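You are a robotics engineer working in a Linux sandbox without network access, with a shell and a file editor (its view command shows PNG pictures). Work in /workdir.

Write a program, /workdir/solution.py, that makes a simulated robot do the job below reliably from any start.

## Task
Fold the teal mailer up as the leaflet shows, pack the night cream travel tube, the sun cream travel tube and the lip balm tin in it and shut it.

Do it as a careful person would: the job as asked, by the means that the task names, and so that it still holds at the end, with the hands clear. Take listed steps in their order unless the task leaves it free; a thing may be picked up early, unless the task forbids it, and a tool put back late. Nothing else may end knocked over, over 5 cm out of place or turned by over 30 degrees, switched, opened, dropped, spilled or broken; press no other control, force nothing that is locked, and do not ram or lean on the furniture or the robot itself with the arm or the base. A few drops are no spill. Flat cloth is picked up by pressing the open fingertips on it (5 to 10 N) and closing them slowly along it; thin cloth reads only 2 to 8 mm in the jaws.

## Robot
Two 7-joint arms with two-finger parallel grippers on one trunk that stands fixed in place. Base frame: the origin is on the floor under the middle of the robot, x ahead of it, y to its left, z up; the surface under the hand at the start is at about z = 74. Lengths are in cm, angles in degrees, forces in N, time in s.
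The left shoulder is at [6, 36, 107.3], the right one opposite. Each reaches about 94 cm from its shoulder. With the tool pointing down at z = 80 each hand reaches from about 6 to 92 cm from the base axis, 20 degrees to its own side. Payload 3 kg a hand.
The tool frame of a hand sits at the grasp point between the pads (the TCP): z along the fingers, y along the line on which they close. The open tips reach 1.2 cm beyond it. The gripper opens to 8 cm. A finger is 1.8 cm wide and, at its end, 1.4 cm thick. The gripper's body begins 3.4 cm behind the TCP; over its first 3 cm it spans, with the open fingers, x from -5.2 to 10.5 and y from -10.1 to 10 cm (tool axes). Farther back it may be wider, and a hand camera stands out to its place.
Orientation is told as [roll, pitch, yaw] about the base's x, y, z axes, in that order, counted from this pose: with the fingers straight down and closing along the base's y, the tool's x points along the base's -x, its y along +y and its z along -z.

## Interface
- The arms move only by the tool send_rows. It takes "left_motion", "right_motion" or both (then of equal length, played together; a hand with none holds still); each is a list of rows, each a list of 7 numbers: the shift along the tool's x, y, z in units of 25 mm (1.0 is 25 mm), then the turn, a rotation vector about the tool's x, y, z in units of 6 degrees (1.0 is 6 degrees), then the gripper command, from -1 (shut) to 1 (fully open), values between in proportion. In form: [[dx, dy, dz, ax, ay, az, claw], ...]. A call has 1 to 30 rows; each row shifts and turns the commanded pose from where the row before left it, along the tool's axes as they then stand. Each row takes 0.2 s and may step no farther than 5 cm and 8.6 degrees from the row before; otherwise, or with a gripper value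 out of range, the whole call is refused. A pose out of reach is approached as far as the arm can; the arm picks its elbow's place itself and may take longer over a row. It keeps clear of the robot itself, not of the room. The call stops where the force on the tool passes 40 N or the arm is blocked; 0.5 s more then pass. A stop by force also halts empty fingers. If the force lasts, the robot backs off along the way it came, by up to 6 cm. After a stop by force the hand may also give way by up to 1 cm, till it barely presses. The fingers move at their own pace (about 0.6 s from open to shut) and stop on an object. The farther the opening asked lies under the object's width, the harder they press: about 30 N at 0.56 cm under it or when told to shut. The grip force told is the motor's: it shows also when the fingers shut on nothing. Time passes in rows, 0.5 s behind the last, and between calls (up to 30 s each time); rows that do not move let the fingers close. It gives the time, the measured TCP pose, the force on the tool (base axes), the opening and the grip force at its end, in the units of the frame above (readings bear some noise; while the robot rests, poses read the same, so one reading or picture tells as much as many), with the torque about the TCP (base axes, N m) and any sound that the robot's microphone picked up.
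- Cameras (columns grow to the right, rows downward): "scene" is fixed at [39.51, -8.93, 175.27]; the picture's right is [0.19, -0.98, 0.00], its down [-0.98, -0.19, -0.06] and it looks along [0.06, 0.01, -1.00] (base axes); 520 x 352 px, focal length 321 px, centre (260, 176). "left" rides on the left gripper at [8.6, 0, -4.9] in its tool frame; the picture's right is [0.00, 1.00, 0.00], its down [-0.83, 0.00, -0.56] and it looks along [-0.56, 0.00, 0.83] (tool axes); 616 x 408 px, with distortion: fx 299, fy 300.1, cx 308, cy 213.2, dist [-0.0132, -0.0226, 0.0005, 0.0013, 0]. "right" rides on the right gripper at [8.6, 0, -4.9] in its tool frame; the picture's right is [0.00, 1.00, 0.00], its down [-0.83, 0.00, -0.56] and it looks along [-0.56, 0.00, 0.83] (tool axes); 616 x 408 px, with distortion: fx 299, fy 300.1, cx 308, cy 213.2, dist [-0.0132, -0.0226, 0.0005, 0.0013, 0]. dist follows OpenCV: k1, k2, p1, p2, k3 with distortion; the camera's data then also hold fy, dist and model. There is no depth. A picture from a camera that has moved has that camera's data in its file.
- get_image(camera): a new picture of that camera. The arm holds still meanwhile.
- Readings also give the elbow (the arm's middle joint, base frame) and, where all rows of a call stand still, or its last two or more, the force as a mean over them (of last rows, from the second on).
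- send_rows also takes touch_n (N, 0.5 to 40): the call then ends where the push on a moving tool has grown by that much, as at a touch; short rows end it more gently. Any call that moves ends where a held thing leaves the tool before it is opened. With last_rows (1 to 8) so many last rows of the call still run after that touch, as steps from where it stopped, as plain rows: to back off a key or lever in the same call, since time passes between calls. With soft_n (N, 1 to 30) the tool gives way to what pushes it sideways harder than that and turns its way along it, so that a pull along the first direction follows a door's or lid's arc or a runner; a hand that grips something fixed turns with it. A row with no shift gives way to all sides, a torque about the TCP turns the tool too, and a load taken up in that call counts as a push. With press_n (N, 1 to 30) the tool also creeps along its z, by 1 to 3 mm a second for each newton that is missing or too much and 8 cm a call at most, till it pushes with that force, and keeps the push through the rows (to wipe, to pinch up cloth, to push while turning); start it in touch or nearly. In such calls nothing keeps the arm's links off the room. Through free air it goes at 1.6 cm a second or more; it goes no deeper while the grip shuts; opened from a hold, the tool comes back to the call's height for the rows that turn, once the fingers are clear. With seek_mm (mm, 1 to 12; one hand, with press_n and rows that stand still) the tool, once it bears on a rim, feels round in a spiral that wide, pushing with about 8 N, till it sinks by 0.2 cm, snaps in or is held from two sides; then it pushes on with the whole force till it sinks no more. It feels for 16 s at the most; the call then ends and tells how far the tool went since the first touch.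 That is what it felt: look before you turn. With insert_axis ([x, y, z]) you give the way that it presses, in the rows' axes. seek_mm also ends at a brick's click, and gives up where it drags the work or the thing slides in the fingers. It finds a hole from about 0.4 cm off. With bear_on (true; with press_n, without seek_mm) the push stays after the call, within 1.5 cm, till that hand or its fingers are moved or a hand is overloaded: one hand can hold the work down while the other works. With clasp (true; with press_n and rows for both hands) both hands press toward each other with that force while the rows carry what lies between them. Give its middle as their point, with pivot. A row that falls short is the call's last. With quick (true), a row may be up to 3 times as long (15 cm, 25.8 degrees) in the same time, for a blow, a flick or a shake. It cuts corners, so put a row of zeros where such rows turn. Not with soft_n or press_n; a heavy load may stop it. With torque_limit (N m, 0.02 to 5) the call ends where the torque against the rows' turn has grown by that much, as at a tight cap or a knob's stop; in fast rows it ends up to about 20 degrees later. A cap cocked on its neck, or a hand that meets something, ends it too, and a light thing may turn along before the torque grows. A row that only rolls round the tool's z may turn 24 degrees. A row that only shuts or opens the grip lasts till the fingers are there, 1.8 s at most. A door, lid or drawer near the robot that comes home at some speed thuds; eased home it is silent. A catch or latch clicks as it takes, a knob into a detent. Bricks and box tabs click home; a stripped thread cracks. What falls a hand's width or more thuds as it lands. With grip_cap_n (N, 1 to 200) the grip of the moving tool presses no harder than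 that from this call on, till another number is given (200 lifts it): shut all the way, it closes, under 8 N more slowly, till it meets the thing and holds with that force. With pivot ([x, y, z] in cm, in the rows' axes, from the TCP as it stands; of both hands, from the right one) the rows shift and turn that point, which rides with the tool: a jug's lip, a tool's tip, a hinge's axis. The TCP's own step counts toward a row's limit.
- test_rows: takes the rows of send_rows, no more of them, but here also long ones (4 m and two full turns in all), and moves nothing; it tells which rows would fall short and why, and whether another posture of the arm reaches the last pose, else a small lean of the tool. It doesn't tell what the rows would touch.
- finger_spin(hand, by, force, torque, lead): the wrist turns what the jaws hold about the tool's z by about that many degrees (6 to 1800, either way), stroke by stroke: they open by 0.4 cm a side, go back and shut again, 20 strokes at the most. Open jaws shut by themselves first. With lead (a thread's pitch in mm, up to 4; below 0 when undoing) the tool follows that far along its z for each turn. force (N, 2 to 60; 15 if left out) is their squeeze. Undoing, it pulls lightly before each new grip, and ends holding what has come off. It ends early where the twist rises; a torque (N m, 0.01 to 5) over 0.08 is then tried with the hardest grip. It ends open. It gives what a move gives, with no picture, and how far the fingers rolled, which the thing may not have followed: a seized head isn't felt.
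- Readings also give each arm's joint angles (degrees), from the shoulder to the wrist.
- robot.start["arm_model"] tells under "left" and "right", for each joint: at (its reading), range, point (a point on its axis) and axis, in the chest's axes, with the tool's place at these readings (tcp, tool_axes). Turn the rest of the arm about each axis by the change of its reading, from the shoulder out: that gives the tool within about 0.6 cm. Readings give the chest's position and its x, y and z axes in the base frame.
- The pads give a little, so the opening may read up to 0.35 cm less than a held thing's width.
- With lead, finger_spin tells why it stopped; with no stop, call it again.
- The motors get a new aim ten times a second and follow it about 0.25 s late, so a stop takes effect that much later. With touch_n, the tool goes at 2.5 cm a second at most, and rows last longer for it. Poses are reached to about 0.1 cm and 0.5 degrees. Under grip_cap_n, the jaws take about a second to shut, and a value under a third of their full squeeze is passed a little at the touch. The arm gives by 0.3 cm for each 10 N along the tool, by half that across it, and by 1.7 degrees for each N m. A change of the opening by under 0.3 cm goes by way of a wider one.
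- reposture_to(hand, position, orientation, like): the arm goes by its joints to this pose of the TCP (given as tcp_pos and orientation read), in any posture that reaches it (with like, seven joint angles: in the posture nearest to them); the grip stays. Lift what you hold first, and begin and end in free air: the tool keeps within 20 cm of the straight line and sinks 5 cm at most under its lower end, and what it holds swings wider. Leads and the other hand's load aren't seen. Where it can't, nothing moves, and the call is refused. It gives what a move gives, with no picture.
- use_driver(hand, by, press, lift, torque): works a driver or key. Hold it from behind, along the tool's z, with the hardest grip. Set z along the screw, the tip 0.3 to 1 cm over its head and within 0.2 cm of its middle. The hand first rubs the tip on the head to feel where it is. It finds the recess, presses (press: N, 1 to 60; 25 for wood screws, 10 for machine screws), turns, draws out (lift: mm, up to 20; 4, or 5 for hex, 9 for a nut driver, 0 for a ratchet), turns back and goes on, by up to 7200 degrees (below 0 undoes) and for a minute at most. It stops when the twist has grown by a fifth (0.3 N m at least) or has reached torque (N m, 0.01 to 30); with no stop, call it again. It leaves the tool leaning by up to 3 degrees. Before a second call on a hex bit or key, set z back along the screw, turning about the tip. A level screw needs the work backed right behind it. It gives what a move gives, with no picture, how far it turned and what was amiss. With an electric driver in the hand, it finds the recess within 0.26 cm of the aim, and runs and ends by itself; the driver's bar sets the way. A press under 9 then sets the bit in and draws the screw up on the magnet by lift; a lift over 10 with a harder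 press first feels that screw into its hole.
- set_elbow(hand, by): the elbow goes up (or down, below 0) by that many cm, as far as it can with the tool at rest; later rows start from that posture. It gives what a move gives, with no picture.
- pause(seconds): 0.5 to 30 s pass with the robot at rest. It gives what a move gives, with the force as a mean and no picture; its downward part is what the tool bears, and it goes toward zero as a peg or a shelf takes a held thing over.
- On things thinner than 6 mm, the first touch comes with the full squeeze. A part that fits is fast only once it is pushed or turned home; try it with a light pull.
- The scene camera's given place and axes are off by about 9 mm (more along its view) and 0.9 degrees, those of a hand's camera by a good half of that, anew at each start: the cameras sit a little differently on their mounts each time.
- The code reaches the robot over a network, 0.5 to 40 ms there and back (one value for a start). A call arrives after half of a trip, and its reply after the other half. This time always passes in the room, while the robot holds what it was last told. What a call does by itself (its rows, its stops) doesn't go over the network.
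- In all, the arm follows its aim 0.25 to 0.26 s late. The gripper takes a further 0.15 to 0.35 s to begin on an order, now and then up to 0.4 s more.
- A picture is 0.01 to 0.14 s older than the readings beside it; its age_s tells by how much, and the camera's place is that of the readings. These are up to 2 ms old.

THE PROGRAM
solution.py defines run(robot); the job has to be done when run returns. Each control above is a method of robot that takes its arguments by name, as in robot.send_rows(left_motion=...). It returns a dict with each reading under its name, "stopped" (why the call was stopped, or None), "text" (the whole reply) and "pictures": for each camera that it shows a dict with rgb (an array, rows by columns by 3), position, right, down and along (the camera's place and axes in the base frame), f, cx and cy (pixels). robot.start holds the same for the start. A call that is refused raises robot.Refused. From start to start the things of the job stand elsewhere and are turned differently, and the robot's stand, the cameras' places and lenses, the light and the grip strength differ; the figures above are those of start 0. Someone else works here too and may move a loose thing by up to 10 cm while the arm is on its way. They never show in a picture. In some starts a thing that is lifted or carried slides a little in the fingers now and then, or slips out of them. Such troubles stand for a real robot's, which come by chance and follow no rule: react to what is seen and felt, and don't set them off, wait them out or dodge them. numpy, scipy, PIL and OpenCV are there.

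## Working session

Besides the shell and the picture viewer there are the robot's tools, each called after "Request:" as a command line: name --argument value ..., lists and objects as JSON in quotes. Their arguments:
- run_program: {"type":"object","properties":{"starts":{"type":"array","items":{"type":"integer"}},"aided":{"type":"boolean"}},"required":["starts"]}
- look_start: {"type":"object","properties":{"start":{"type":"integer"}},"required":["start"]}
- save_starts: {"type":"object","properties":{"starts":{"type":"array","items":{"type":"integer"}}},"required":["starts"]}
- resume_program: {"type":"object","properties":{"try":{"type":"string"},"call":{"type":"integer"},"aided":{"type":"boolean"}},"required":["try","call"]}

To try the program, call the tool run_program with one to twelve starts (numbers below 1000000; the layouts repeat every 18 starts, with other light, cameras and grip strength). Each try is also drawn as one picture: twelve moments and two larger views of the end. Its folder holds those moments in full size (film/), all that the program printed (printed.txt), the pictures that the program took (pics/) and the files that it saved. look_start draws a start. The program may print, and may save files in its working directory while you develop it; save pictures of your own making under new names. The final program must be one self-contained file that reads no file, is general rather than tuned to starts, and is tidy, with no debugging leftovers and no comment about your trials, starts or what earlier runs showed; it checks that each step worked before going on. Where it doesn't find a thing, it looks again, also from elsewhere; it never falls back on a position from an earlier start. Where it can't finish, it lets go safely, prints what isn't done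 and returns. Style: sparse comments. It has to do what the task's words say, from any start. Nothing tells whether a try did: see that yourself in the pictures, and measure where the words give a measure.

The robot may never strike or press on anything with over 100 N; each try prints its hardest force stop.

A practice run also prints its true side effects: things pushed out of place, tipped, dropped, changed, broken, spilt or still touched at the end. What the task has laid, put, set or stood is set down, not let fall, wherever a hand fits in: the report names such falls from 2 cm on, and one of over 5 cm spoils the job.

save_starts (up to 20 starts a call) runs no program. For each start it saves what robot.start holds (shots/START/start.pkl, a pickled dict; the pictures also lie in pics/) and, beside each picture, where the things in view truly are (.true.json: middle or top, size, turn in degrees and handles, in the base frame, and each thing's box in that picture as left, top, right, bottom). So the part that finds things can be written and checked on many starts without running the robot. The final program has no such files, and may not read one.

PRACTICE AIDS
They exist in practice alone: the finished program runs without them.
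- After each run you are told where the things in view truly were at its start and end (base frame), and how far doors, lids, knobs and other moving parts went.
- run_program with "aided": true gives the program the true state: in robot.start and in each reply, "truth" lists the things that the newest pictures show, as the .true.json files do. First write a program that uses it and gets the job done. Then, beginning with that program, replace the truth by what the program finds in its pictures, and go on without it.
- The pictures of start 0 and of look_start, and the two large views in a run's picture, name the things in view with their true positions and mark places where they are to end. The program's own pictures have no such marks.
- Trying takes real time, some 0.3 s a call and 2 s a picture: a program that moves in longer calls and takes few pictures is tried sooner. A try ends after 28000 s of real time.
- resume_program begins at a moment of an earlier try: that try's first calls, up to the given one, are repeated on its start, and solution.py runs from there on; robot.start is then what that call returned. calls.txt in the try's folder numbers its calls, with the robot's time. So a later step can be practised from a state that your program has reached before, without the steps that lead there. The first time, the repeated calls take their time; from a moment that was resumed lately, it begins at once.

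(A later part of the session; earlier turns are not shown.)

Request:
run_program --starts '[20,22,24,26,27,28,29,30]' --aided true

```text
start 20: the program ran to its end; ended at 652 s after 322 calls; force stops 0; side effects: none; picture: runs/065_start20/film.png
truly, at the start (base frame, cm): teal mailer middle [56.7, -0.3, 74.1], turned -131.0 degrees; night cream travel tube middle [56.6, 28.2, 74.8], turned -70.0 degrees; teal mailer inside top [57.0, -0.6, 74.3], turned -131.0 degrees; sun cream travel tube middle [51.0, -27.1, 74.8], turned -108.0 degrees; lip balm tin middle [76.7, -36.7, 74.9], turned 120.0 degrees; teal mailer right lid wing middle [62.6, -19.1, 74.1], turned to 0.0 degrees (shut 90.0, open 0.0); teal mailer left front ear middle [58.1, 13.7, 74.1], turned to -0.0 degrees (shut 90.0, open 0.0); teal mailer left outer wall middle [64.7, 8.8, 74.1], turned to -0.0 degrees (shut 90.0, open 0.0); teal mailer left wall top middle [66.8, 11.1, 74.1], turned to 0.0 degrees (shut 90.0, open 0.0); teal mailer left inner wall middle [68.8, 13.4, 74.1], turned to 0.0 degrees (shut 90.0, open 0.0); teal mailer right back ear middle [55.4, -14.4, 74.1], turned to 0.0 degrees (shut 90.0, open 0.0); teal mailer front wall middle [50.5, 5.2, 74.1], turned to 0.0 degrees (shut 90.0, open 0.0); teal mailer left back ear middle [70.5, 2.8, 74.1], turned to 0.0 degrees (shut 90.0, open 0.0); teal mailer tuck flap middle [75.2, -16.5, 74.1], turned to -0.0 degrees (shut 90.0, open 0.0); teal mailer right inner wall middle [44.7, -14.0, 74.1], turned to 0.0 degrees (shut 90.0, open 0.0); teal mailer lid middle [69.3, -11.3, 74.1], turned to -0.0 degrees (shut 90.0, open 0.0)
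truly, at the end (base frame, cm): teal mailer middle [54.7, 0.0, 74.1], turned -91.0 degrees; night cream travel tube middle [55.4, 37.4, 74.8], turned -90.0 degrees; teal mailer inside top [55.1, 0.0, 74.3], turned -91.0 degrees; sun cream travel tube middle [54.9, -37.0, 74.8], turned -91.0 degrees; lip balm tin middle [76.7, -36.7, 74.9], turned 120.0 degrees; teal mailer right lid wing middle [60.7, -10.3, 85.3], turned to -1.2 degrees (shut 90.0, open 0.0); teal mailer left lid wing middle [60.8, 10.1, 85.3], turned to -0.8 degrees (shut 90.0, open 0.0); teal mailer tuck flap middle [61.0, -0.1, 93.0], turned to 0.9 degrees (shut 90.0, open 0.0); teal mailer right wall top middle [54.6, -9.0, 79.7], turned to 87.6 degrees (shut 90.0, open 0.0); teal mailer left inner wall middle [54.8, 18.1, 74.8], turned to -0.9 degrees (shut 90.0, open 0.0); teal mailer left front ear middle [51.3, 10.3, 76.7], turned to 57.4 degrees (shut 90.0, open 0.0); teal mailer right outer wall middle [54.6, -9.4, 76.9], turned to 89.5 degrees (shut 90.0, open 0.0); teal mailer left wall top middle [54.8, 15.2, 74.2], turned to 12.1 degrees (shut 90.0, open 0.0); teal mailer right inner wall middle [54.6, -8.7, 77.0], turned to 91.6 degrees (shut 90.0, open 0.0); teal mailer left back ear middle [58.2, 9.9, 76.8], turned to 68.2 degrees (shut 90.0, open 0.0); teal mailer right back ear middle [57.9, -9.1, 76.8], turned to 89.5 degrees (shut 90.0, open 0.0)
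truly, parts that move: teal mailer right lid wing turns from 90 (shut) to 0 (open) degrees: 0 at the start, -1.9 to 0.3 on the way, -1.2 at the end; teal mailer left front ear turns from 90 (shut) to 0 (open) degrees: -0 at the start, -0.2 to 146.4 on the way, 57.4 at the end; teal mailer left outer wall turns from 90 (shut) to 0 (open) degrees: -0 at the start, -0.3 to 7 on the way, 0.3 at the end; teal mailer left wall top turns from 90 (shut) to 0 (open) degrees: 0 at the start, -0.3 to 18.4 on the way, 12.1 at the end; teal mailer left inner wall turns from 90 (shut) to 0 (open) degrees: 0 at the start, -1.4 to 7.4 on the way, -0.9 at the end; teal mailer right back ear turns from 90 (shut) to 0 (open) degrees: 0 at the start, 0 to 91 on the way, 89.5 at the end; teal mailer front wall turns from 90 (shut) to 0 (open) degrees: 0 at the start, 0 to 134.2 on the way, 91 at the end; teal mailer left back ear turns from 90 (shut) to 0 (open) degrees: 0 at the start, 0 to 86.1 on the way, 68.2 at the end
Trouble with the right side wall: stopped in row 5 (right hand): the held thing left the tool; the commanded pose is now the measured one
Trouble with the left side wall: stopped in row 13 (right hand): the arm was blocked (forearm on the other arm); the commanded pose is now the measured one
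The left hand is hindered: stopped in row 1 (left hand): the arm was blocked (arm near the other arm); the commanded pose is now the measured one
Trouble with the left side wall: stopped in row 12 (right hand): the arm was blocked; the commanded pose is now the measured one
Stopped: the left side wall did not succeed. Not done: folding the mailer, packing the lip balm tin, packing the sun cream tube, packing the night cream tube, shutting the lid.

start 22: the program ran to its end; ended at 828 s after 436 calls; force stops 3, the hardest at 40 N; side effects: none; picture: runs/065_start22/film.png
truly, at the start (base frame, cm): teal mailer middle [62.6, 11.5, 74.1], turned -155.0 degrees; night cream travel tube middle [62.4, 37.7, 74.8], turned -51.0 degrees; teal mailer inside top [62.8, 11.1, 74.3], turned -155.0 degrees; sun cream travel tube middle [48.6, -18.4, 74.8], turned -77.0 degrees; lip balm tin middle [60.3, -28.6, 74.9], turned -171.0 degrees; teal mailer right front ear middle [48.7, 14.2, 74.1], turned to -0.0 degrees (shut 90.0, open 0.0); teal mailer front wall middle [59.1, 19.1, 74.1], turned to 0.0 degrees (shut 90.0, open 0.0); teal mailer right lid wing middle [60.5, -8.0, 74.1], turned to 0.0 degrees (shut 90.0, open 0.0); teal mailer right outer wall middle [51.7, 6.4, 74.1], turned to -0.0 degrees (shut 90.0, open 0.0); teal mailer tuck flap middle [73.0, -10.7, 74.1], turned to -0.0 degrees (shut 90.0, open 0.0); teal mailer right wall top middle [48.9, 5.1, 74.1], turned to 0.0 degrees (shut 90.0, open 0.0); teal mailer right inner wall middle [46.1, 3.8, 74.1], turned to 0.0 degrees (shut 90.0, open 0.0); teal mailer lid middle [69.7, -3.6, 74.1], turned to -0.0 degrees (shut 90.0, open 0.0); teal mailer left front ear middle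 [69.5, 23.8, 74.1], turned to -0.0 degrees (shut 90.0, open 0.0); teal mailer right back ear middle [55.7, -0.8, 74.1], turned to 0.0 degrees (shut 90.0, open 0.0); teal mailer back wall middle [66.2, 3.9, 74.1], turned to -0.0 degrees (shut 90.0, open 0.0)
truly, at the end (base frame, cm): teal mailer middle [55.7, 0.6, 74.1], turned -92.0 degrees; night cream travel tube middle [59.3, 38.9, 74.8], turned -90.0 degrees; teal mailer inside top [56.1, 0.6, 74.3], turned -92.0 degrees; sun cream travel tube middle [55.3, -47.1, 74.8], turned -93.0 degrees; lip balm tin middle [56.4, -37.1, 74.9], turned -170.0 degrees; teal mailer right lid wing middle [61.2, -9.8, 85.3], turned to -1.0 degrees (shut 90.0, open 0.0); teal mailer left lid wing middle [61.8, 10.6, 85.3], turned to -0.0 degrees (shut 90.0, open 0.0); teal mailer tuck flap middle [61.6, 0.4, 93.0], turned to 0.6 degrees (shut 90.0, open 0.0); teal mailer right wall top middle [55.4, -8.4, 79.7], turned to 88.7 degrees (shut 90.0, open 0.0); teal mailer left inner wall middle [56.3, 18.7, 75.0], turned to -1.0 degrees (shut 90.0, open 0.0); teal mailer left front ear middle [52.5, 11.0, 76.8], turned to 57.4 degrees (shut 90.0, open 0.0); teal mailer left wall top middle [56.2, 15.8, 74.3], turned to 14.1 degrees (shut 90.0, open 0.0); teal mailer right outer wall middle [55.4, -8.8, 76.9], turned to 89.5 degrees (shut 90.0, open 0.0); teal mailer left back ear middle [59.4, 10.4, 76.8], turned to 68.5 degrees (shut 90.0, open 0.0); teal mailer right front ear middle [52.3, -8.3, 76.8], turned to 89.5 degrees (shut 90.0, open 0.0); teal mailer right inner wall middle [55.4, -8.1, 77.0], turned to 90.6 degrees (shut 90.0, open 0.0)
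truly, parts that move: teal mailer right front ear turns from 90 (shut) to 0 (open) degrees: -0 at the start, -0.1 to 152.8 on the way, 89.5 at the end; teal mailer front wall turns from 90 (shut) to 0 (open) degrees: 0 at the start, 0 to 133.3 on the way, 89.9 at the end; teal mailer right lid wing turns from 90 (shut) to 0 (open) degrees: 0 at the start, -2.2 to 0.2 on the way, -1 at the end; teal mailer right outer wall turns from 90 (shut) to 0 (open) degrees: -0 at the start, -0 to 90.5 on the way, 89.5 at the end; teal mailer tuck flap turns from 90 (shut) to 0 (open) degrees: -0 at the start, -0 to 1.8 on the way, 0.6 at the end; teal mailer right wall top turns from 90 (shut) to 0 (open) degrees: 0 at the start, 0 to 99.2 on the way, 88.7 at the end; teal mailer right inner wall turns from 90 (shut) to 0 (open) degrees: 0 at the start, 0 to 109.9 on the way, 90.6 at the end; teal mailer lid turns from 90 (shut) to 0 (open) degrees: -0 at the start, -1 to 7.2 on the way, -0.2 at the end
Trouble with the right side wall: stopped in row 5 (right hand): the held thing left the tool; the commanded pose is now the measured one
Stopped: the left side wall did not succeed. Not done: folding the mailer, packing the lip balm tin, packing the sun cream tube, packing the night cream tube, shutting the lid.

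start 24: the program ran to its end; ended at 721 s after 346 calls; force stops 0; side effects: none; picture: runs/065_start24/film.png
truly, at the start (base frame, cm): teal mailer middle [52.6, 17.1, 74.1], turned 157.0 degrees; night cream travel tube middle [47.0, 39.4, 74.8], turned -109.0 degrees; teal mailer inside top [52.4, 16.7, 74.3], turned 157.0 degrees; sun cream travel tube middle [51.7, -14.6, 74.8], turned -123.0 degrees; lip balm tin middle [40.2, -14.0, 74.9], turned -132.0 degrees; teal mailer left lid wing middle [55.5, -2.3, 74.1], turned to 0.0 degrees (shut 90.0, open 0.0); teal mailer front wall middle [55.8, 24.8, 74.1], turned to 0.0 degrees (shut 90.0, open 0.0); teal mailer tuck flap middle [43.1, -5.6, 74.1], turned to -0.0 degrees (shut 90.0, open 0.0); teal mailer right front ear middle [45.2, 29.1, 74.1], turned to -0.0 degrees (shut 90.0, open 0.0); teal mailer lid middle [46.2, 1.7, 74.1], turned to -0.0 degrees (shut 90.0, open 0.0); teal mailer left back ear middle [60.0, 5.0, 74.1], turned to 0.0 degrees (shut 90.0, open 0.0); teal mailer left front ear middle [66.4, 20.2, 74.1], turned to -0.0 degrees (shut 90.0, open 0.0); teal mailer back wall middle [49.4, 9.3, 74.1], turned to -0.0 degrees (shut 90.0, open 0.0); teal mailer right outer wall middle [41.4, 21.7, 74.1], turned to -0.0 degrees (shut 90.0, open 0.0); teal mailer right wall top middle [38.6, 22.9, 74.1], turned to -0.0 degrees (shut 90.0, open 0.0); teal mailer left wall top middle [66.6, 11.2, 74.1], turned to 0.0 degrees (shut 90.0, open 0.0)
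truly, at the end (base frame, cm): teal mailer middle [55.5, 1.7, 74.1], turned -90.0 degrees; night cream travel tube middle [53.0, 45.0, 74.8], turned -89.0 degrees; teal mailer inside top [55.9, 1.7, 74.3], turned -90.0 degrees; sun cream travel tube middle [55.7, -37.1, 74.8], turned -88.0 degrees; lip balm tin middle [45.8, -43.9, 74.9], turned -132.0 degrees; teal mailer right lid wing middle [61.8, -8.4, 85.2], turned to -1.2 degrees (shut 90.0, open 0.0); teal mailer left lid wing middle [61.7, 12.0, 85.2], turned to 0.1 degrees (shut 90.0, open 0.0); teal mailer right wall top middle [55.5, -7.3, 79.7], turned to 89.1 degrees (shut 90.0, open 0.0); teal mailer tuck flap middle [62.1, 1.8, 93.0], turned to 0.6 degrees (shut 90.0, open 0.0); teal mailer left inner wall middle [55.5, 19.9, 74.9], turned to -1.1 degrees (shut 90.0, open 0.0); teal mailer left front ear middle [52.1, 11.9, 76.7], turned to 62.2 degrees (shut 90.0, open 0.0); teal mailer left wall top middle [55.5, 16.9, 74.2], turned to 14.0 degrees (shut 90.0, open 0.0); teal mailer right outer wall middle [55.5, -7.6, 76.9], turned to 89.5 degrees (shut 90.0, open 0.0); teal mailer right front ear middle [52.4, -7.3, 76.7], turned to 89.5 degrees (shut 90.0, open 0.0); teal mailer left back ear middle [59.0, 11.7, 76.9], turned to 66.3 degrees (shut 90.0, open 0.0); teal mailer right inner wall middle [55.5, -6.9, 77.0], turned to 90.2 degrees (shut 90.0, open 0.0)
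truly, parts that move: teal mailer left lid wing turns from 90 (shut) to 0 (open) degrees: 0 at the start, 0 to 0.2 on the way, 0.1 at the end; teal mailer front wall turns from 90 (shut) to 0 (open) degrees: 0 at the start, 0 to 131.7 on the way, 90.8 at the end; teal mailer tuck flap turns from 90 (shut) to 0 (open) degrees: -0 at the start, -0 to 1.8 on the way, 0.6 at the end; teal mailer right front ear turns from 90 (shut) to 0 (open) degrees: -0 at the start, -0 to 151.2 on the way, 89.5 at the end; teal mailer lid turns from 90 (shut) to 0 (open) degrees: -0 at the start, -1.1 to 7.3 on the way, -0.1 at the end; teal mailer left back ear turns from 90 (shut) to 0 (open) degrees: 0 at the start, 0 to 83.8 on the way, 66.3 at the end; teal mailer left front ear turns from 90 (shut) to 0 (open) degrees: -0 at the start, -0 to 155.8 on the way, 62.2 at the end; teal mailer back wall turns from 90 (shut) to 0 (open) degrees: -0 at the start, -0.1 to 115.4 on the way, 87.1 at the end
Trouble with the right side wall: stopped in row 5 (right hand): the held thing left the tool; the commanded pose is now the measured one
Trouble with the right side wall: stopped in row 5 (right hand): the held thing left the tool; the commanded pose is now the measured one
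Trouble with the left side wall: stopped in row 13 (right hand): the arm was blocked; the commanded pose is now the measured one
The left hand is hindered: stopped in row 2 (left hand): the arm was blocked (arm near the other arm); the commanded pose is now the measured one
Trouble with the left side wall: stopped in row 13 (right hand): the arm was blocked; the commanded pose is now the measured one
The left hand is hindered: stopped in row 1 (left hand): the arm was blocked (arm near the other arm); the commanded pose is now the measured one
Trouble with the left side wall: stopped in row 13 (right hand): the arm was blocked; the commanded pose is now the measured one
Stopped: the left side wall did not succeed. Not done: folding the mailer, packing the lip balm tin, packing the sun cream tube, packing the night cream tube, shutting the lid.

start 26: the program ran to its end; ended at 261 s after 143 calls; force stops 4, the hardest at 40 N; side effects: none; picture: runs/065_start26/film.png
truly, at the start (base frame, cm): teal mailer middle [62.6, 17.6, 74.1], turned 166.0 degrees; night cream travel tube middle [54.4, 35.0, 74.8], turned -84.0 degrees; teal mailer inside top [62.5, 17.2, 74.3], turned 166.0 degrees; sun cream travel tube middle [53.5, -25.0, 74.8], turned -98.0 degrees; lip balm tin middle [71.3, -32.4, 74.9], turned -176.0 degrees; teal mailer right front ear middle [53.5, 28.4, 74.1], turned to -0.0 degrees (shut 90.0, open 0.0); teal mailer front wall middle [64.6, 25.7, 74.1], turned to 0.0 degrees (shut 90.0, open 0.0); teal mailer right outer wall middle [50.9, 20.5, 74.1], turned to -0.0 degrees (shut 90.0, open 0.0); teal mailer tuck flap middle [56.7, -6.2, 74.1], turned to -0.0 degrees (shut 90.0, open 0.0); teal mailer right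 wall top middle [47.9, 21.3, 74.1], turned to 0.0 degrees (shut 90.0, open 0.0); teal mailer right inner wall middle [44.9, 22.0, 74.1], turned to 0.0 degrees (shut 90.0, open 0.0); teal mailer left lid wing middle [68.4, -1.1, 74.1], turned to 0.0 degrees (shut 90.0, open 0.0); teal mailer lid middle [58.6, 1.5, 74.1], turned to -0.0 degrees (shut 90.0, open 0.0); teal mailer right back ear middle [49.5, 12.4, 74.1], turned to 0.0 degrees (shut 90.0, open 0.0); teal mailer left front ear middle [75.7, 22.9, 74.1], turned to -0.0 degrees (shut 90.0, open 0.0); teal mailer right lid wing middle [48.6, 3.8, 74.1], turned to 0.0 degrees (shut 90.0, open 0.0)
truly, at the end (base frame, cm): teal mailer middle [49.1, -0.1, 74.2], turned -89.0 degrees; night cream travel tube middle [55.4, 44.9, 74.8], turned -91.0 degrees; teal mailer inside top [49.5, -0.1, 74.3], turned -89.0 degrees; sun cream travel tube middle [55.3, -37.2, 74.8], turned -91.0 degrees; lip balm tin middle [68.2, -37.1, 74.9], turned -176.0 degrees; teal mailer left inner wall middle [48.8, 18.1, 74.2], turned to 0.0 degrees (shut 90.0, open 0.0); teal mailer right inner wall middle [49.4, -18.3, 74.2], turned to 0.0 degrees (shut 90.0, open 0.0); teal mailer left wall top middle [48.9, 15.1, 74.2], turned to -0.0 degrees (shut 90.0, open 0.0); teal mailer right wall top middle [49.3, -15.3, 74.2], turned to -0.0 degrees (shut 90.0, open 0.0); teal mailer left outer wall middle [48.9, 12.0, 74.2], turned to 0.0 degrees (shut 90.0, open 0.0); teal mailer right outer wall middle [49.3, -12.2, 74.2], turned to 0.1 degrees (shut 90.0, open 0.0); teal mailer right front ear middle [41.0, -11.7, 74.2], turned to 0.0 degrees (shut 90.0, open 0.0); teal mailer left front ear middle [40.7, 11.2, 74.2], turned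 to 0.0 degrees (shut 90.0, open 0.0); teal mailer left back ear middle [57.2, 11.5, 74.2], turned to 0.1 degrees (shut 90.0, open 0.0); teal mailer right back ear middle [57.5, -11.5, 74.2], turned to 0.0 degrees (shut 90.0, open 0.0); teal mailer left lid wing middle [65.7, 10.4, 74.2], turned to 0.0 degrees (shut 90.0, open 0.0)
truly, parts that move: teal mailer right front ear turns from 90 (shut) to 0 (open) degrees: -0 at the start, -0 to -0 on the way, 0 at the end; teal mailer front wall turns from 90 (shut) to 0 (open) degrees: 0 at the start, -0.1 to 1.3 on the way, 1.2 at the end; teal mailer right outer wall turns from 90 (shut) to 0 (open) degrees: -0 at the start, -0 to 0.1 on the way, 0.1 at the end; teal mailer tuck flap turns from 90 (shut) to 0 (open) degrees: -0 at the start, -0.1 to -0 on the way, 0 at the end; teal mailer right wall top turns from 90 (shut) to 0 (open) degrees: 0 at the start, 0 to 0 on the way, -0 at the end; teal mailer right inner wall turns from 90 (shut) to 0 (open) degrees: 0 at the start, 0 to 0 on the way, 0 at the end; teal mailer left lid wing turns from 90 (shut) to 0 (open) degrees: 0 at the start, 0 to 0 on the way, 0 at the end; teal mailer lid turns from 90 (shut) to 0 (open) degrees: -0 at the start, -0 to 0.1 on the way, -0 at the end
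Trouble with the front wall: stopped in row 4 (left hand): the force on the tool passed its limit at 40 N (the readings are from after the stop); the commanded pose is now the measured one
Trouble with the front wall: stopped in row 4 (left hand): the force on the tool passed its limit at 40 N (the readings are from after the stop); the commanded pose is now the measured one
Stopped: the front wall did not succeed. Not done: folding the mailer, packing the lip balm tin, packing the sun cream tube, packing the night cream tube, shutting the lid.

start 27: the program ran to its end; ended at 686 s after 334 calls; force stops 0; side effects: none; picture: runs/065_start27/film.png
truly, at the start (base frame, cm): teal mailer middle [53.3, 2.2, 74.1], turned -68.0 degrees; night cream travel tube middle [66.6, 26.1, 74.8], turned -108.0 degrees; teal mailer inside top [53.6, 2.4, 74.3], turned -68.0 degrees; sun cream travel tube middle [61.2, -31.1, 74.8], turned -68.0 degrees; lip balm tin middle [64.9, -21.7, 74.9], turned -180.0 degrees; teal mailer left back ear middle [56.7, 16.0, 74.1], turned to 0.0 degrees (shut 90.0, open 0.0); teal mailer left lid wing middle [65.0, 18.0, 74.1], turned to 0.0 degrees (shut 90.0, open 0.0); teal mailer left inner wall middle [46.5, 19.1, 74.1], turned to 0.0 degrees (shut 90.0, open 0.0); teal mailer left wall top middle [47.6, 16.3, 74.1], turned to 0.0 degrees (shut 90.0, open 0.0); teal mailer left outer wall middle [48.8, 13.5, 74.1], turned to -0.0 degrees (shut 90.0, open 0.0); teal mailer right front ear middle [49.9, -11.5, 74.1], turned to -0.0 degrees (shut 90.0, open 0.0); teal mailer right inner wall middle [60.1, -14.7, 74.1], turned to 0.0 degrees (shut 90.0, open 0.0); teal mailer right wall top middle [58.9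, -11.8, 74.1], turned to 0.0 degrees (shut 90.0, open 0.0); teal mailer right outer wall middle [57.8, -9.0, 74.1], turned to -0.0 degrees (shut 90.0, open 0.0); teal mailer back wall middle [61.1, 5.4, 74.1], turned to -0.0 degrees (shut 90.0, open 0.0); teal mailer lid middle [68.7, 8.4, 74.1], turned to -0.0 degrees (shut 90.0, open 0.0)
truly, at the end (base frame, cm): teal mailer middle [53.1, 0.8, 74.1], turned -91.0 degrees; night cream travel tube middle [63.0, 36.9, 74.8], turned -93.0 degrees; teal mailer inside top [53.5, 0.8, 74.3], turned -91.0 degrees; sun cream travel tube middle [56.9, -37.0, 74.8], turned -91.0 degrees; lip balm tin middle [68.8, -41.0, 74.9], turned -180.0 degrees; teal mailer right lid wing middle [59.2, -9.6, 85.2], turned to -1.1 degrees (shut 90.0, open 0.0); teal mailer left lid wing middle [59.6, 10.9, 85.2], turned to -0.4 degrees (shut 90.0, open 0.0); teal mailer tuck flap middle [59.7, 0.6, 93.0], turned to 0.8 degrees (shut 90.0, open 0.0); teal mailer right wall top middle [52.9, -8.2, 79.7], turned to 87.3 degrees (shut 90.0, open 0.0); teal mailer left inner wall middle [53.4, 18.9, 75.0], turned to -1.1 degrees (shut 90.0, open 0.0); teal mailer left front ear middle [49.9, 11.1, 76.7], turned to 60.5 degrees (shut 90.0, open 0.0); teal mailer left wall top middle [53.4, 15.9, 74.3], turned to 13.9 degrees (shut 90.0, open 0.0); teal mailer right outer wall middle [52.9, -8.6, 76.9], turned to 89.5 degrees (shut 90.0, open 0.0); teal mailer right front ear middle [49.8, -8.2, 76.7], turned to 89.5 degrees (shut 90.0, open 0.0); teal mailer right inner wall middle [52.9, -7.9, 77.0], turned to 92.0 degrees (shut 90.0, open 0.0); teal mailer left back ear middle [56.8, 10.6, 76.9], turned to 68.2 degrees (shut 90.0, open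 0.0)
truly, parts that move: teal mailer left back ear turns from 90 (shut) to 0 (open) degrees: 0 at the start, 0 to 87.1 on the way, 68.2 at the end; teal mailer left lid wing turns from 90 (shut) to 0 (open) degrees: 0 at the start, -1.5 to 0.2 on the way, -0.4 at the end; teal mailer left inner wall turns from 90 (shut) to 0 (open) degrees: 0 at the start, -1.4 to 7 on the way, -1.1 at the end; teal mailer left wall top turns from 90 (shut) to 0 (open) degrees: 0 at the start, 0 to 14.9 on the way, 13.9 at the end; teal mailer left outer wall turns from 90 (shut) to 0 (open) degrees: -0 at the start, -0.1 to 7.9 on the way, 0.5 at the end; teal mailer right front ear turns from 90 (shut) to 0 (open) degrees: -0 at the start, -0.1 to 153 on the way, 89.5 at the end; teal mailer right inner wall turns from 90 (shut) to 0 (open) degrees: 0 at the start, 0 to 107.7 on the way, 92 at the end; teal mailer right wall top turns from 90 (shut) to 0 (open) degrees: 0 at the start, 0 to 99.1 on the way, 87.3 at the end
Trouble with the right side wall: stopped in row 5 (right hand): the held thing left the tool; the commanded pose is now the measured one
Trouble with the left side wall: stopped in row 13 (right hand): the arm was blocked; the commanded pose is now the measured one
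Trouble with the left side wall: stopped in row 13 (right hand): the arm was blocked (forearm on the other arm); the commanded pose is now the measured one
The left hand is hindered: stopped in row 2 (left hand): the arm was blocked (arm near the other arm); the commanded pose is now the measured one
Stopped: the left side wall did not succeed. Not done: folding the mailer, packing the lip balm tin, packing the sun cream tube, packing the night cream tube, shutting the lid.

start 28: the program ran to its end; ended at 742 s after 372 calls; force stops 0; side effects: none; picture: runs/065_start28/film.png
truly, at the start (base frame, cm): teal mailer middle [52.9, -13.6, 74.1], turned -13.0 degrees; night cream travel tube middle [59.5, 15.6, 74.8], turned -112.0 degrees; teal mailer inside top [53.0, -13.2, 74.3], turned -13.0 degrees; sun cream travel tube middle [48.1, -29.6, 74.8], turned -81.0 degrees; lip balm tin middle [63.2, -42.8, 74.9], turned 177.0 degrees; teal mailer right lid wing middle [66.6, 0.5, 74.1], turned to 0.0 degrees (shut 90.0, open 0.0); teal mailer lid middle [56.6, 2.6, 74.1], turned to -0.0 degrees (shut 90.0, open 0.0); teal mailer right back ear middle [65.9, -8.1, 74.1], turned to 0.0 degrees (shut 90.0, open 0.0); teal mailer tuck flap middle [58.4, 10.3, 74.1], turned to -0.0 degrees (shut 90.0, open 0.0); teal mailer back wall middle [54.8, -5.4, 74.1], turned to -0.0 degrees (shut 90.0, open 0.0); mailer leaflet middle [91.4, -2.6, 87.3], turned -84.0 degrees; teal mailer right outer wall middle [64.7, -16.3, 74.1], turned to -0.0 degrees (shut 90.0, open 0.0); teal mailer left lid wing middle [46.7, 5.0, 74.1], turned to 0.0 degrees (shut 90.0, open 0.0); teal mailer right wall top middle [67.7, -17.0, 74.1], turned to 0.0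 degrees (shut 90.0, open 0.0); teal mailer right front ear middle [62.2, -24.2, 74.1], turned to -0.0 degrees (shut 90.0, open 0.0); teal mailer front wall middle [51.0, -21.8, 74.1], turned to 0.0 degrees (shut 90.0, open 0.0)
truly, at the end (base frame, cm): teal mailer right wall top middle [54.1, -8.0, 79.7], turned to 86.7 degrees (shut 90.0, open 0.0); teal mailer left wall top middle [53.1, 10.0, 79.7], turned to 88.9 degrees (shut 90.0, open 0.0); teal mailer right outer wall middle [54.1, -8.4, 76.9], turned to 89.5 degrees (shut 90.0, open 0.0); teal mailer left outer wall middle [53.1, 10.3, 76.9], turned to 89.5 degrees (shut 90.0, open 0.0); teal mailer right lid wing middle [54.0, -7.0, 77.5], turned to 95.4 degrees (shut 90.0, open 0.0); teal mailer left lid wing middle [53.1, 9.0, 77.5], turned to 94.0 degrees (shut 90.0, open 0.0); teal mailer right inner wall middle [54.1, -7.6, 77.0], turned to 92.6 degrees (shut 90.0, open 0.0); teal mailer left inner wall middle [53.2, 9.6, 77.0], turned to 90.4 degrees (shut 90.0, open 0.0); teal mailer lid middle [53.6, 1.0, 79.5], turned to 89.9 degrees (shut 90.0, open 0.0); teal mailer front wall middle [47.9, 0.7, 76.9], turned to 89.0 degrees (shut 90.0, open 0.0); teal mailer back wall middle [59.2, 1.3, 76.9], turned to 91.4 degrees (shut 90.0, open 0.0)
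truly, parts that move: teal mailer right lid wing turns from 90 (shut) to 0 (open) degrees: 0 at the start, -2.4 to 172 on the way, 95.4 at the end; teal mailer lid turns from 90 (shut) to 0 (open) degrees: -0 at the start, -3.8 to 89.9 on the way, 89.9 at the end; teal mailer right back ear turns from 90 (shut) to 0 (open) degrees: 0 at the start, 0 to 91.1 on the way, 89.5 at the end; teal mailer tuck flap turns from 90 (shut) to 0 (open) degrees: -0 at the start, -0 to 121.8 on the way, 89.7 at the end; teal mailer back wall turns from 90 (shut) to 0 (open) degrees: -0 at the start, -0.2 to 114.5 on the way, 91.4 at the end; teal mailer right outer wall turns from 90 (shut) to 0 (open) degrees: -0 at the start, -0 to 90.5 on the way, 89.5 at the end; teal mailer left lid wing turns from 90 (shut) to 0 (open) degrees: 0 at the start, -1 to 172 on the way, 94 at the end; teal mailer right wall top turns from 90 (shut) to 0 (open) degrees: 0 at the start, 0 to 88.2 on the way, 86.7 at the end
Trouble with packing the lip balm tin: the lip balm tin is not in the fingers
The mailer is folded, packed and shut.

start 29: the program ran to its end; ended at 661 s after 323 calls; force stops 0; side effects: none; picture: runs/065_start29/film.png
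truly, at the start (base frame, cm): teal mailer middle [59.4, -3.1, 74.1], turned 35.0 degrees; night cream travel tube middle [66.4, 30.7, 74.8], turned -110.0 degrees; teal mailer inside top [59.2, -2.8, 74.3], turned 35.0 degrees; sun cream travel tube middle [52.1, -34.6, 74.8], turned -108.0 degrees; lip balm tin middle [76.5, -19.4, 74.9], turned -125.0 degrees; teal mailer left front ear middle [54.8, -16.5, 74.1], turned to -0.0 degrees (shut 90.0, open 0.0); teal mailer left inner wall middle [44.5, -13.6, 74.1], turned to 0.0 degrees (shut 90.0, open 0.0); teal mailer left wall top middle [47.0, -11.9, 74.1], turned to 0.0 degrees (shut 90.0, open 0.0); teal mailer left outer wall middle [49.5, -10.1, 74.1], turned to -0.0 degrees (shut 90.0, open 0.0); teal mailer right lid wing middle [58.1, 16.5, 74.1], turned to 0.0 degrees (shut 90.0, open 0.0); teal mailer right back ear middle [64.0, 10.3, 74.1], turned to 0.0 degrees (shut 90.0, open 0.0); teal mailer right inner wall middle [74.3, 7.4, 74.1], turned to 0.0 degrees (shut 90.0, open 0.0); teal mailer left back ear middle [45.3, -3.0, 74.1], turned to 0.0 degrees (shut 90.0, open 0.0); teal mailer right wall top middle [71.8, 5.6, 74.1], turned to 0.0 degrees (shut 90.0, open 0.0); teal mailer front wall middle [64.2, -9.9, 74.1], turned to 0.0 degrees (shut 90.0, open 0.0); teal mailer right outer wall middle [69.3, 3.9, 74.1], turned to -0.0 degrees (shut 90.0, open 0.0)
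truly, at the end (base frame, cm): teal mailer middle [54.8, 0.5, 74.1], turned -92.0 degrees; night cream travel tube middle [62.4, 37.1, 74.8], turned -91.0 degrees; teal mailer inside top [55.2, 0.5, 74.3], turned -92.0 degrees; sun cream travel tube middle [53.3, -36.9, 74.8], turned -91.0 degrees; lip balm tin middle [66.2, -37.0, 74.9], turned -125.0 degrees; teal mailer right lid wing middle [60.4, -9.8, 85.3], turned to -1.2 degrees (shut 90.0, open 0.0); teal mailer left lid wing middle [61.0, 10.6, 85.3], turned to -0.8 degrees (shut 90.0, open 0.0); teal mailer tuck flap middle [60.8, 0.4, 93.0], turned to 0.6 degrees (shut 90.0, open 0.0); teal mailer right wall top middle [54.5, -8.5, 79.7], turned to 89.2 degrees (shut 90.0, open 0.0); teal mailer left inner wall middle [55.3, 18.7, 75.0], turned to -1.2 degrees (shut 90.0, open 0.0); teal mailer left front ear middle [51.7, 10.6, 76.7], turned to 66.6 degrees (shut 90.0, open 0.0); teal mailer left wall top middle [55.2, 15.7, 74.3], turned to 14.3 degrees (shut 90.0, open 0.0); teal mailer right outer wall middle [54.5, -8.8, 76.9], turned to 89.5 degrees (shut 90.0, open 0.0); teal mailer left back ear middle [58.4, 10.3, 76.8], turned to 69.0 degrees (shut 90.0, open 0.0); teal mailer right front ear middle [51.4, -8.4, 76.7], turned to 89.5 degrees (shut 90.0, open 0.0); teal mailer right inner wall middle [54.5, -8.1, 77.0], turned to 90.1 degrees (shut 90.0, open 0.0)
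truly, parts that move: teal mailer left front ear turns from 90 (shut) to 0 (open) degrees: -0 at the start, -0.2 to 152.4 on the way, 66.6 at the end; teal mailer left inner wall turns from 90 (shut) to 0 (open) degrees: 0 at the start, -1.3 to 8.4 on the way, -1.2 at the end; teal mailer left wall top turns from 90 (shut) to 0 (open) degrees: 0 at the start, -0.9 to 19.9 on the way, 14.3 at the end; teal mailer left outer wall turns from 90 (shut) to 0 (open) degrees: -0 at the start, -0.1 to 7.1 on the way, 0.4 at the end; teal mailer right lid wing turns from 90 (shut) to 0 (open) degrees: 0 at the start, -2 to 0.6 on the way, -1.2 at the end; teal mailer right back ear turns from 90 (shut) to 0 (open) degrees: 0 at the start, 0 to 91.3 on the way, 89.5 at the end; teal mailer right inner wall turns from 90 (shut) to 0 (open) degrees: 0 at the start, 0 to 109.2 on the way, 90.1 at the end; teal mailer left back ear turns from 90 (shut) to 0 (open) degrees: 0 at the start, 0 to 86.6 on the way, 69 at the end
Trouble with the right side wall: stopped in row 5 (right hand): the held thing left the tool; the commanded pose is now the measured one
Trouble with the left side wall: stopped in row 13 (right hand): the arm was blocked (forearm on the other arm); the commanded pose is now the measured one
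The left hand is hindered: stopped in row 1 (left hand): the arm was blocked (arm near the other arm); the commanded pose is now the measured one
Trouble with the left side wall: stopped in row 13 (right hand): the arm was blocked; the commanded pose is now the measured one
The left hand is hindered: stopped in row 1 (left hand): the arm was blocked (arm near the other arm); the commanded pose is now the measured one
Trouble with the left side wall: stopped in row 13 (right hand): the arm was blocked; the commanded pose is now the measured one
Stopped: the left side wall did not succeed. Not done: folding the mailer, packing the lip balm tin, packing the sun cream tube, packing the night cream tube, shutting the lid.

start 30: the program ran to its end; ended at 718 s after 354 calls; force stops 0; side effects: none; picture: runs/065_start30/film.png
truly, at the start (base frame, cm): teal mailer middle [55.5, -6.1, 74.1], turned -40.0 degrees; night cream travel tube middle [56.7, 30.5, 74.8], turned -50.0 degrees; teal mailer inside top [55.8, -5.8, 74.3], turned -40.0 degrees; sun cream travel tube middle [59.4, -28.4, 74.8], turned -99.0 degrees; lip balm tin middle [58.0, -37.9, 74.9], turned -2.0 degrees; teal mailer left back ear middle [52.1, 7.6, 74.1], turned to 0.0 degrees (shut 90.0, open 0.0); teal mailer left wall top middle [43.9, 3.7, 74.1], turned to 0.0 degrees (shut 90.0, open 0.0); teal mailer left outer wall middle [46.3, 1.7, 74.1], turned to -0.0 degrees (shut 90.0, open 0.0); teal mailer left inner wall middle [41.6, 5.6, 74.1], turned to 0.0 degrees (shut 90.0, open 0.0); teal mailer left lid wing middle [58.5, 13.2, 74.1], turned to 0.0 degrees (shut 90.0, open 0.0); teal mailer left front ear middle [41.4, -5.0, 74.1], turned to -0.0 degrees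 (shut 90.0, open 0.0); teal mailer back wall middle [60.9, 0.3, 74.1], turned to -0.0 degrees (shut 90.0, open 0.0); teal mailer lid middle [66.3, 6.6, 74.1], turned to -0.0 degrees (shut 90.0, open 0.0); teal mailer right front ear middle [58.9, -19.9, 74.1], turned to -0.0 degrees (shut 90.0, open 0.0); teal mailer front wall middle [50.1, -12.5, 74.1], turned to 0.0 degrees (shut 90.0, open 0.0); teal mailer tuck flap middle [71.3, 12.6, 74.1], turned to -0.0 degrees (shut 90.0, open 0.0)
truly, at the end (base frame, cm): teal mailer right wall top middle [54.2, -9.4, 79.7], turned to 88.2 degrees (shut 90.0, open 0.0); teal mailer left wall top middle [53.7, 8.6, 79.7], turned to 89.2 degrees (shut 90.0, open 0.0); teal mailer right outer wall middle [54.2, -9.7, 76.9], turned to 89.5 degrees (shut 90.0, open 0.0); teal mailer left outer wall middle [53.7, 9.0, 76.9], turned to 89.5 degrees (shut 90.0, open 0.0); teal mailer right lid wing middle [54.2, -8.4, 77.4], turned to 95.6 degrees (shut 90.0, open 0.0); teal mailer right inner wall middle [54.2, -9.0, 77.0], turned to 91.1 degrees (shut 90.0, open 0.0); teal mailer left inner wall middle [53.7, 8.2, 77.0], turned to 90.1 degrees (shut 90.0, open 0.0); teal mailer left lid wing middle [53.7, 7.6, 77.4], turned to 96.9 degrees (shut 90.0, open 0.0); teal mailer lid middle [54.0, -0.4, 79.4], turned to 91.0 degrees (shut 90.0, open 0.0); teal mailer front wall middle [48.3, -0.5, 76.9], turned to 89.0 degrees (shut 90.0, open 0.0); teal mailer back wall middle [59.6, -0.2, 76.9], turned to 91.4 degrees (shut 90.0, open 0.0)
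truly, parts that move: teal mailer left back ear turns from 90 (shut) to 0 (open) degrees: 0 at the start, 0 to 90 on the way, 89.5 at the end; teal mailer left wall top turns from 90 (shut) to 0 (open) degrees: 0 at the start, 0 to 98.9 on the way, 89.2 at the end; teal mailer left outer wall turns from 90 (shut) to 0 (open) degrees: -0 at the start, -0.1 to 90.4 on the way, 89.5 at the end; teal mailer left inner wall turns from 90 (shut) to 0 (open) degrees: 0 at the start, 0 to 108.1 on the way, 90.1 at the end; teal mailer left lid wing turns from 90 (shut) to 0 (open) degrees: 0 at the start, -0.4 to 172 on the way, 96.9 at the end; teal mailer left front ear turns from 90 (shut) to 0 (open) degrees: -0 at the start, -0 to 153.5 on the way, 89.5 at the end; teal mailer back wall turns from 90 (shut) to 0 (open) degrees: -0 at the start, -0.3 to 114.3 on the way, 91.4 at the end; teal mailer lid turns from 90 (shut) to 0 (open) degrees: -0 at the start, -2 to 91 on the way, 91 at the end
The mailer is folded, packed and shut.
```

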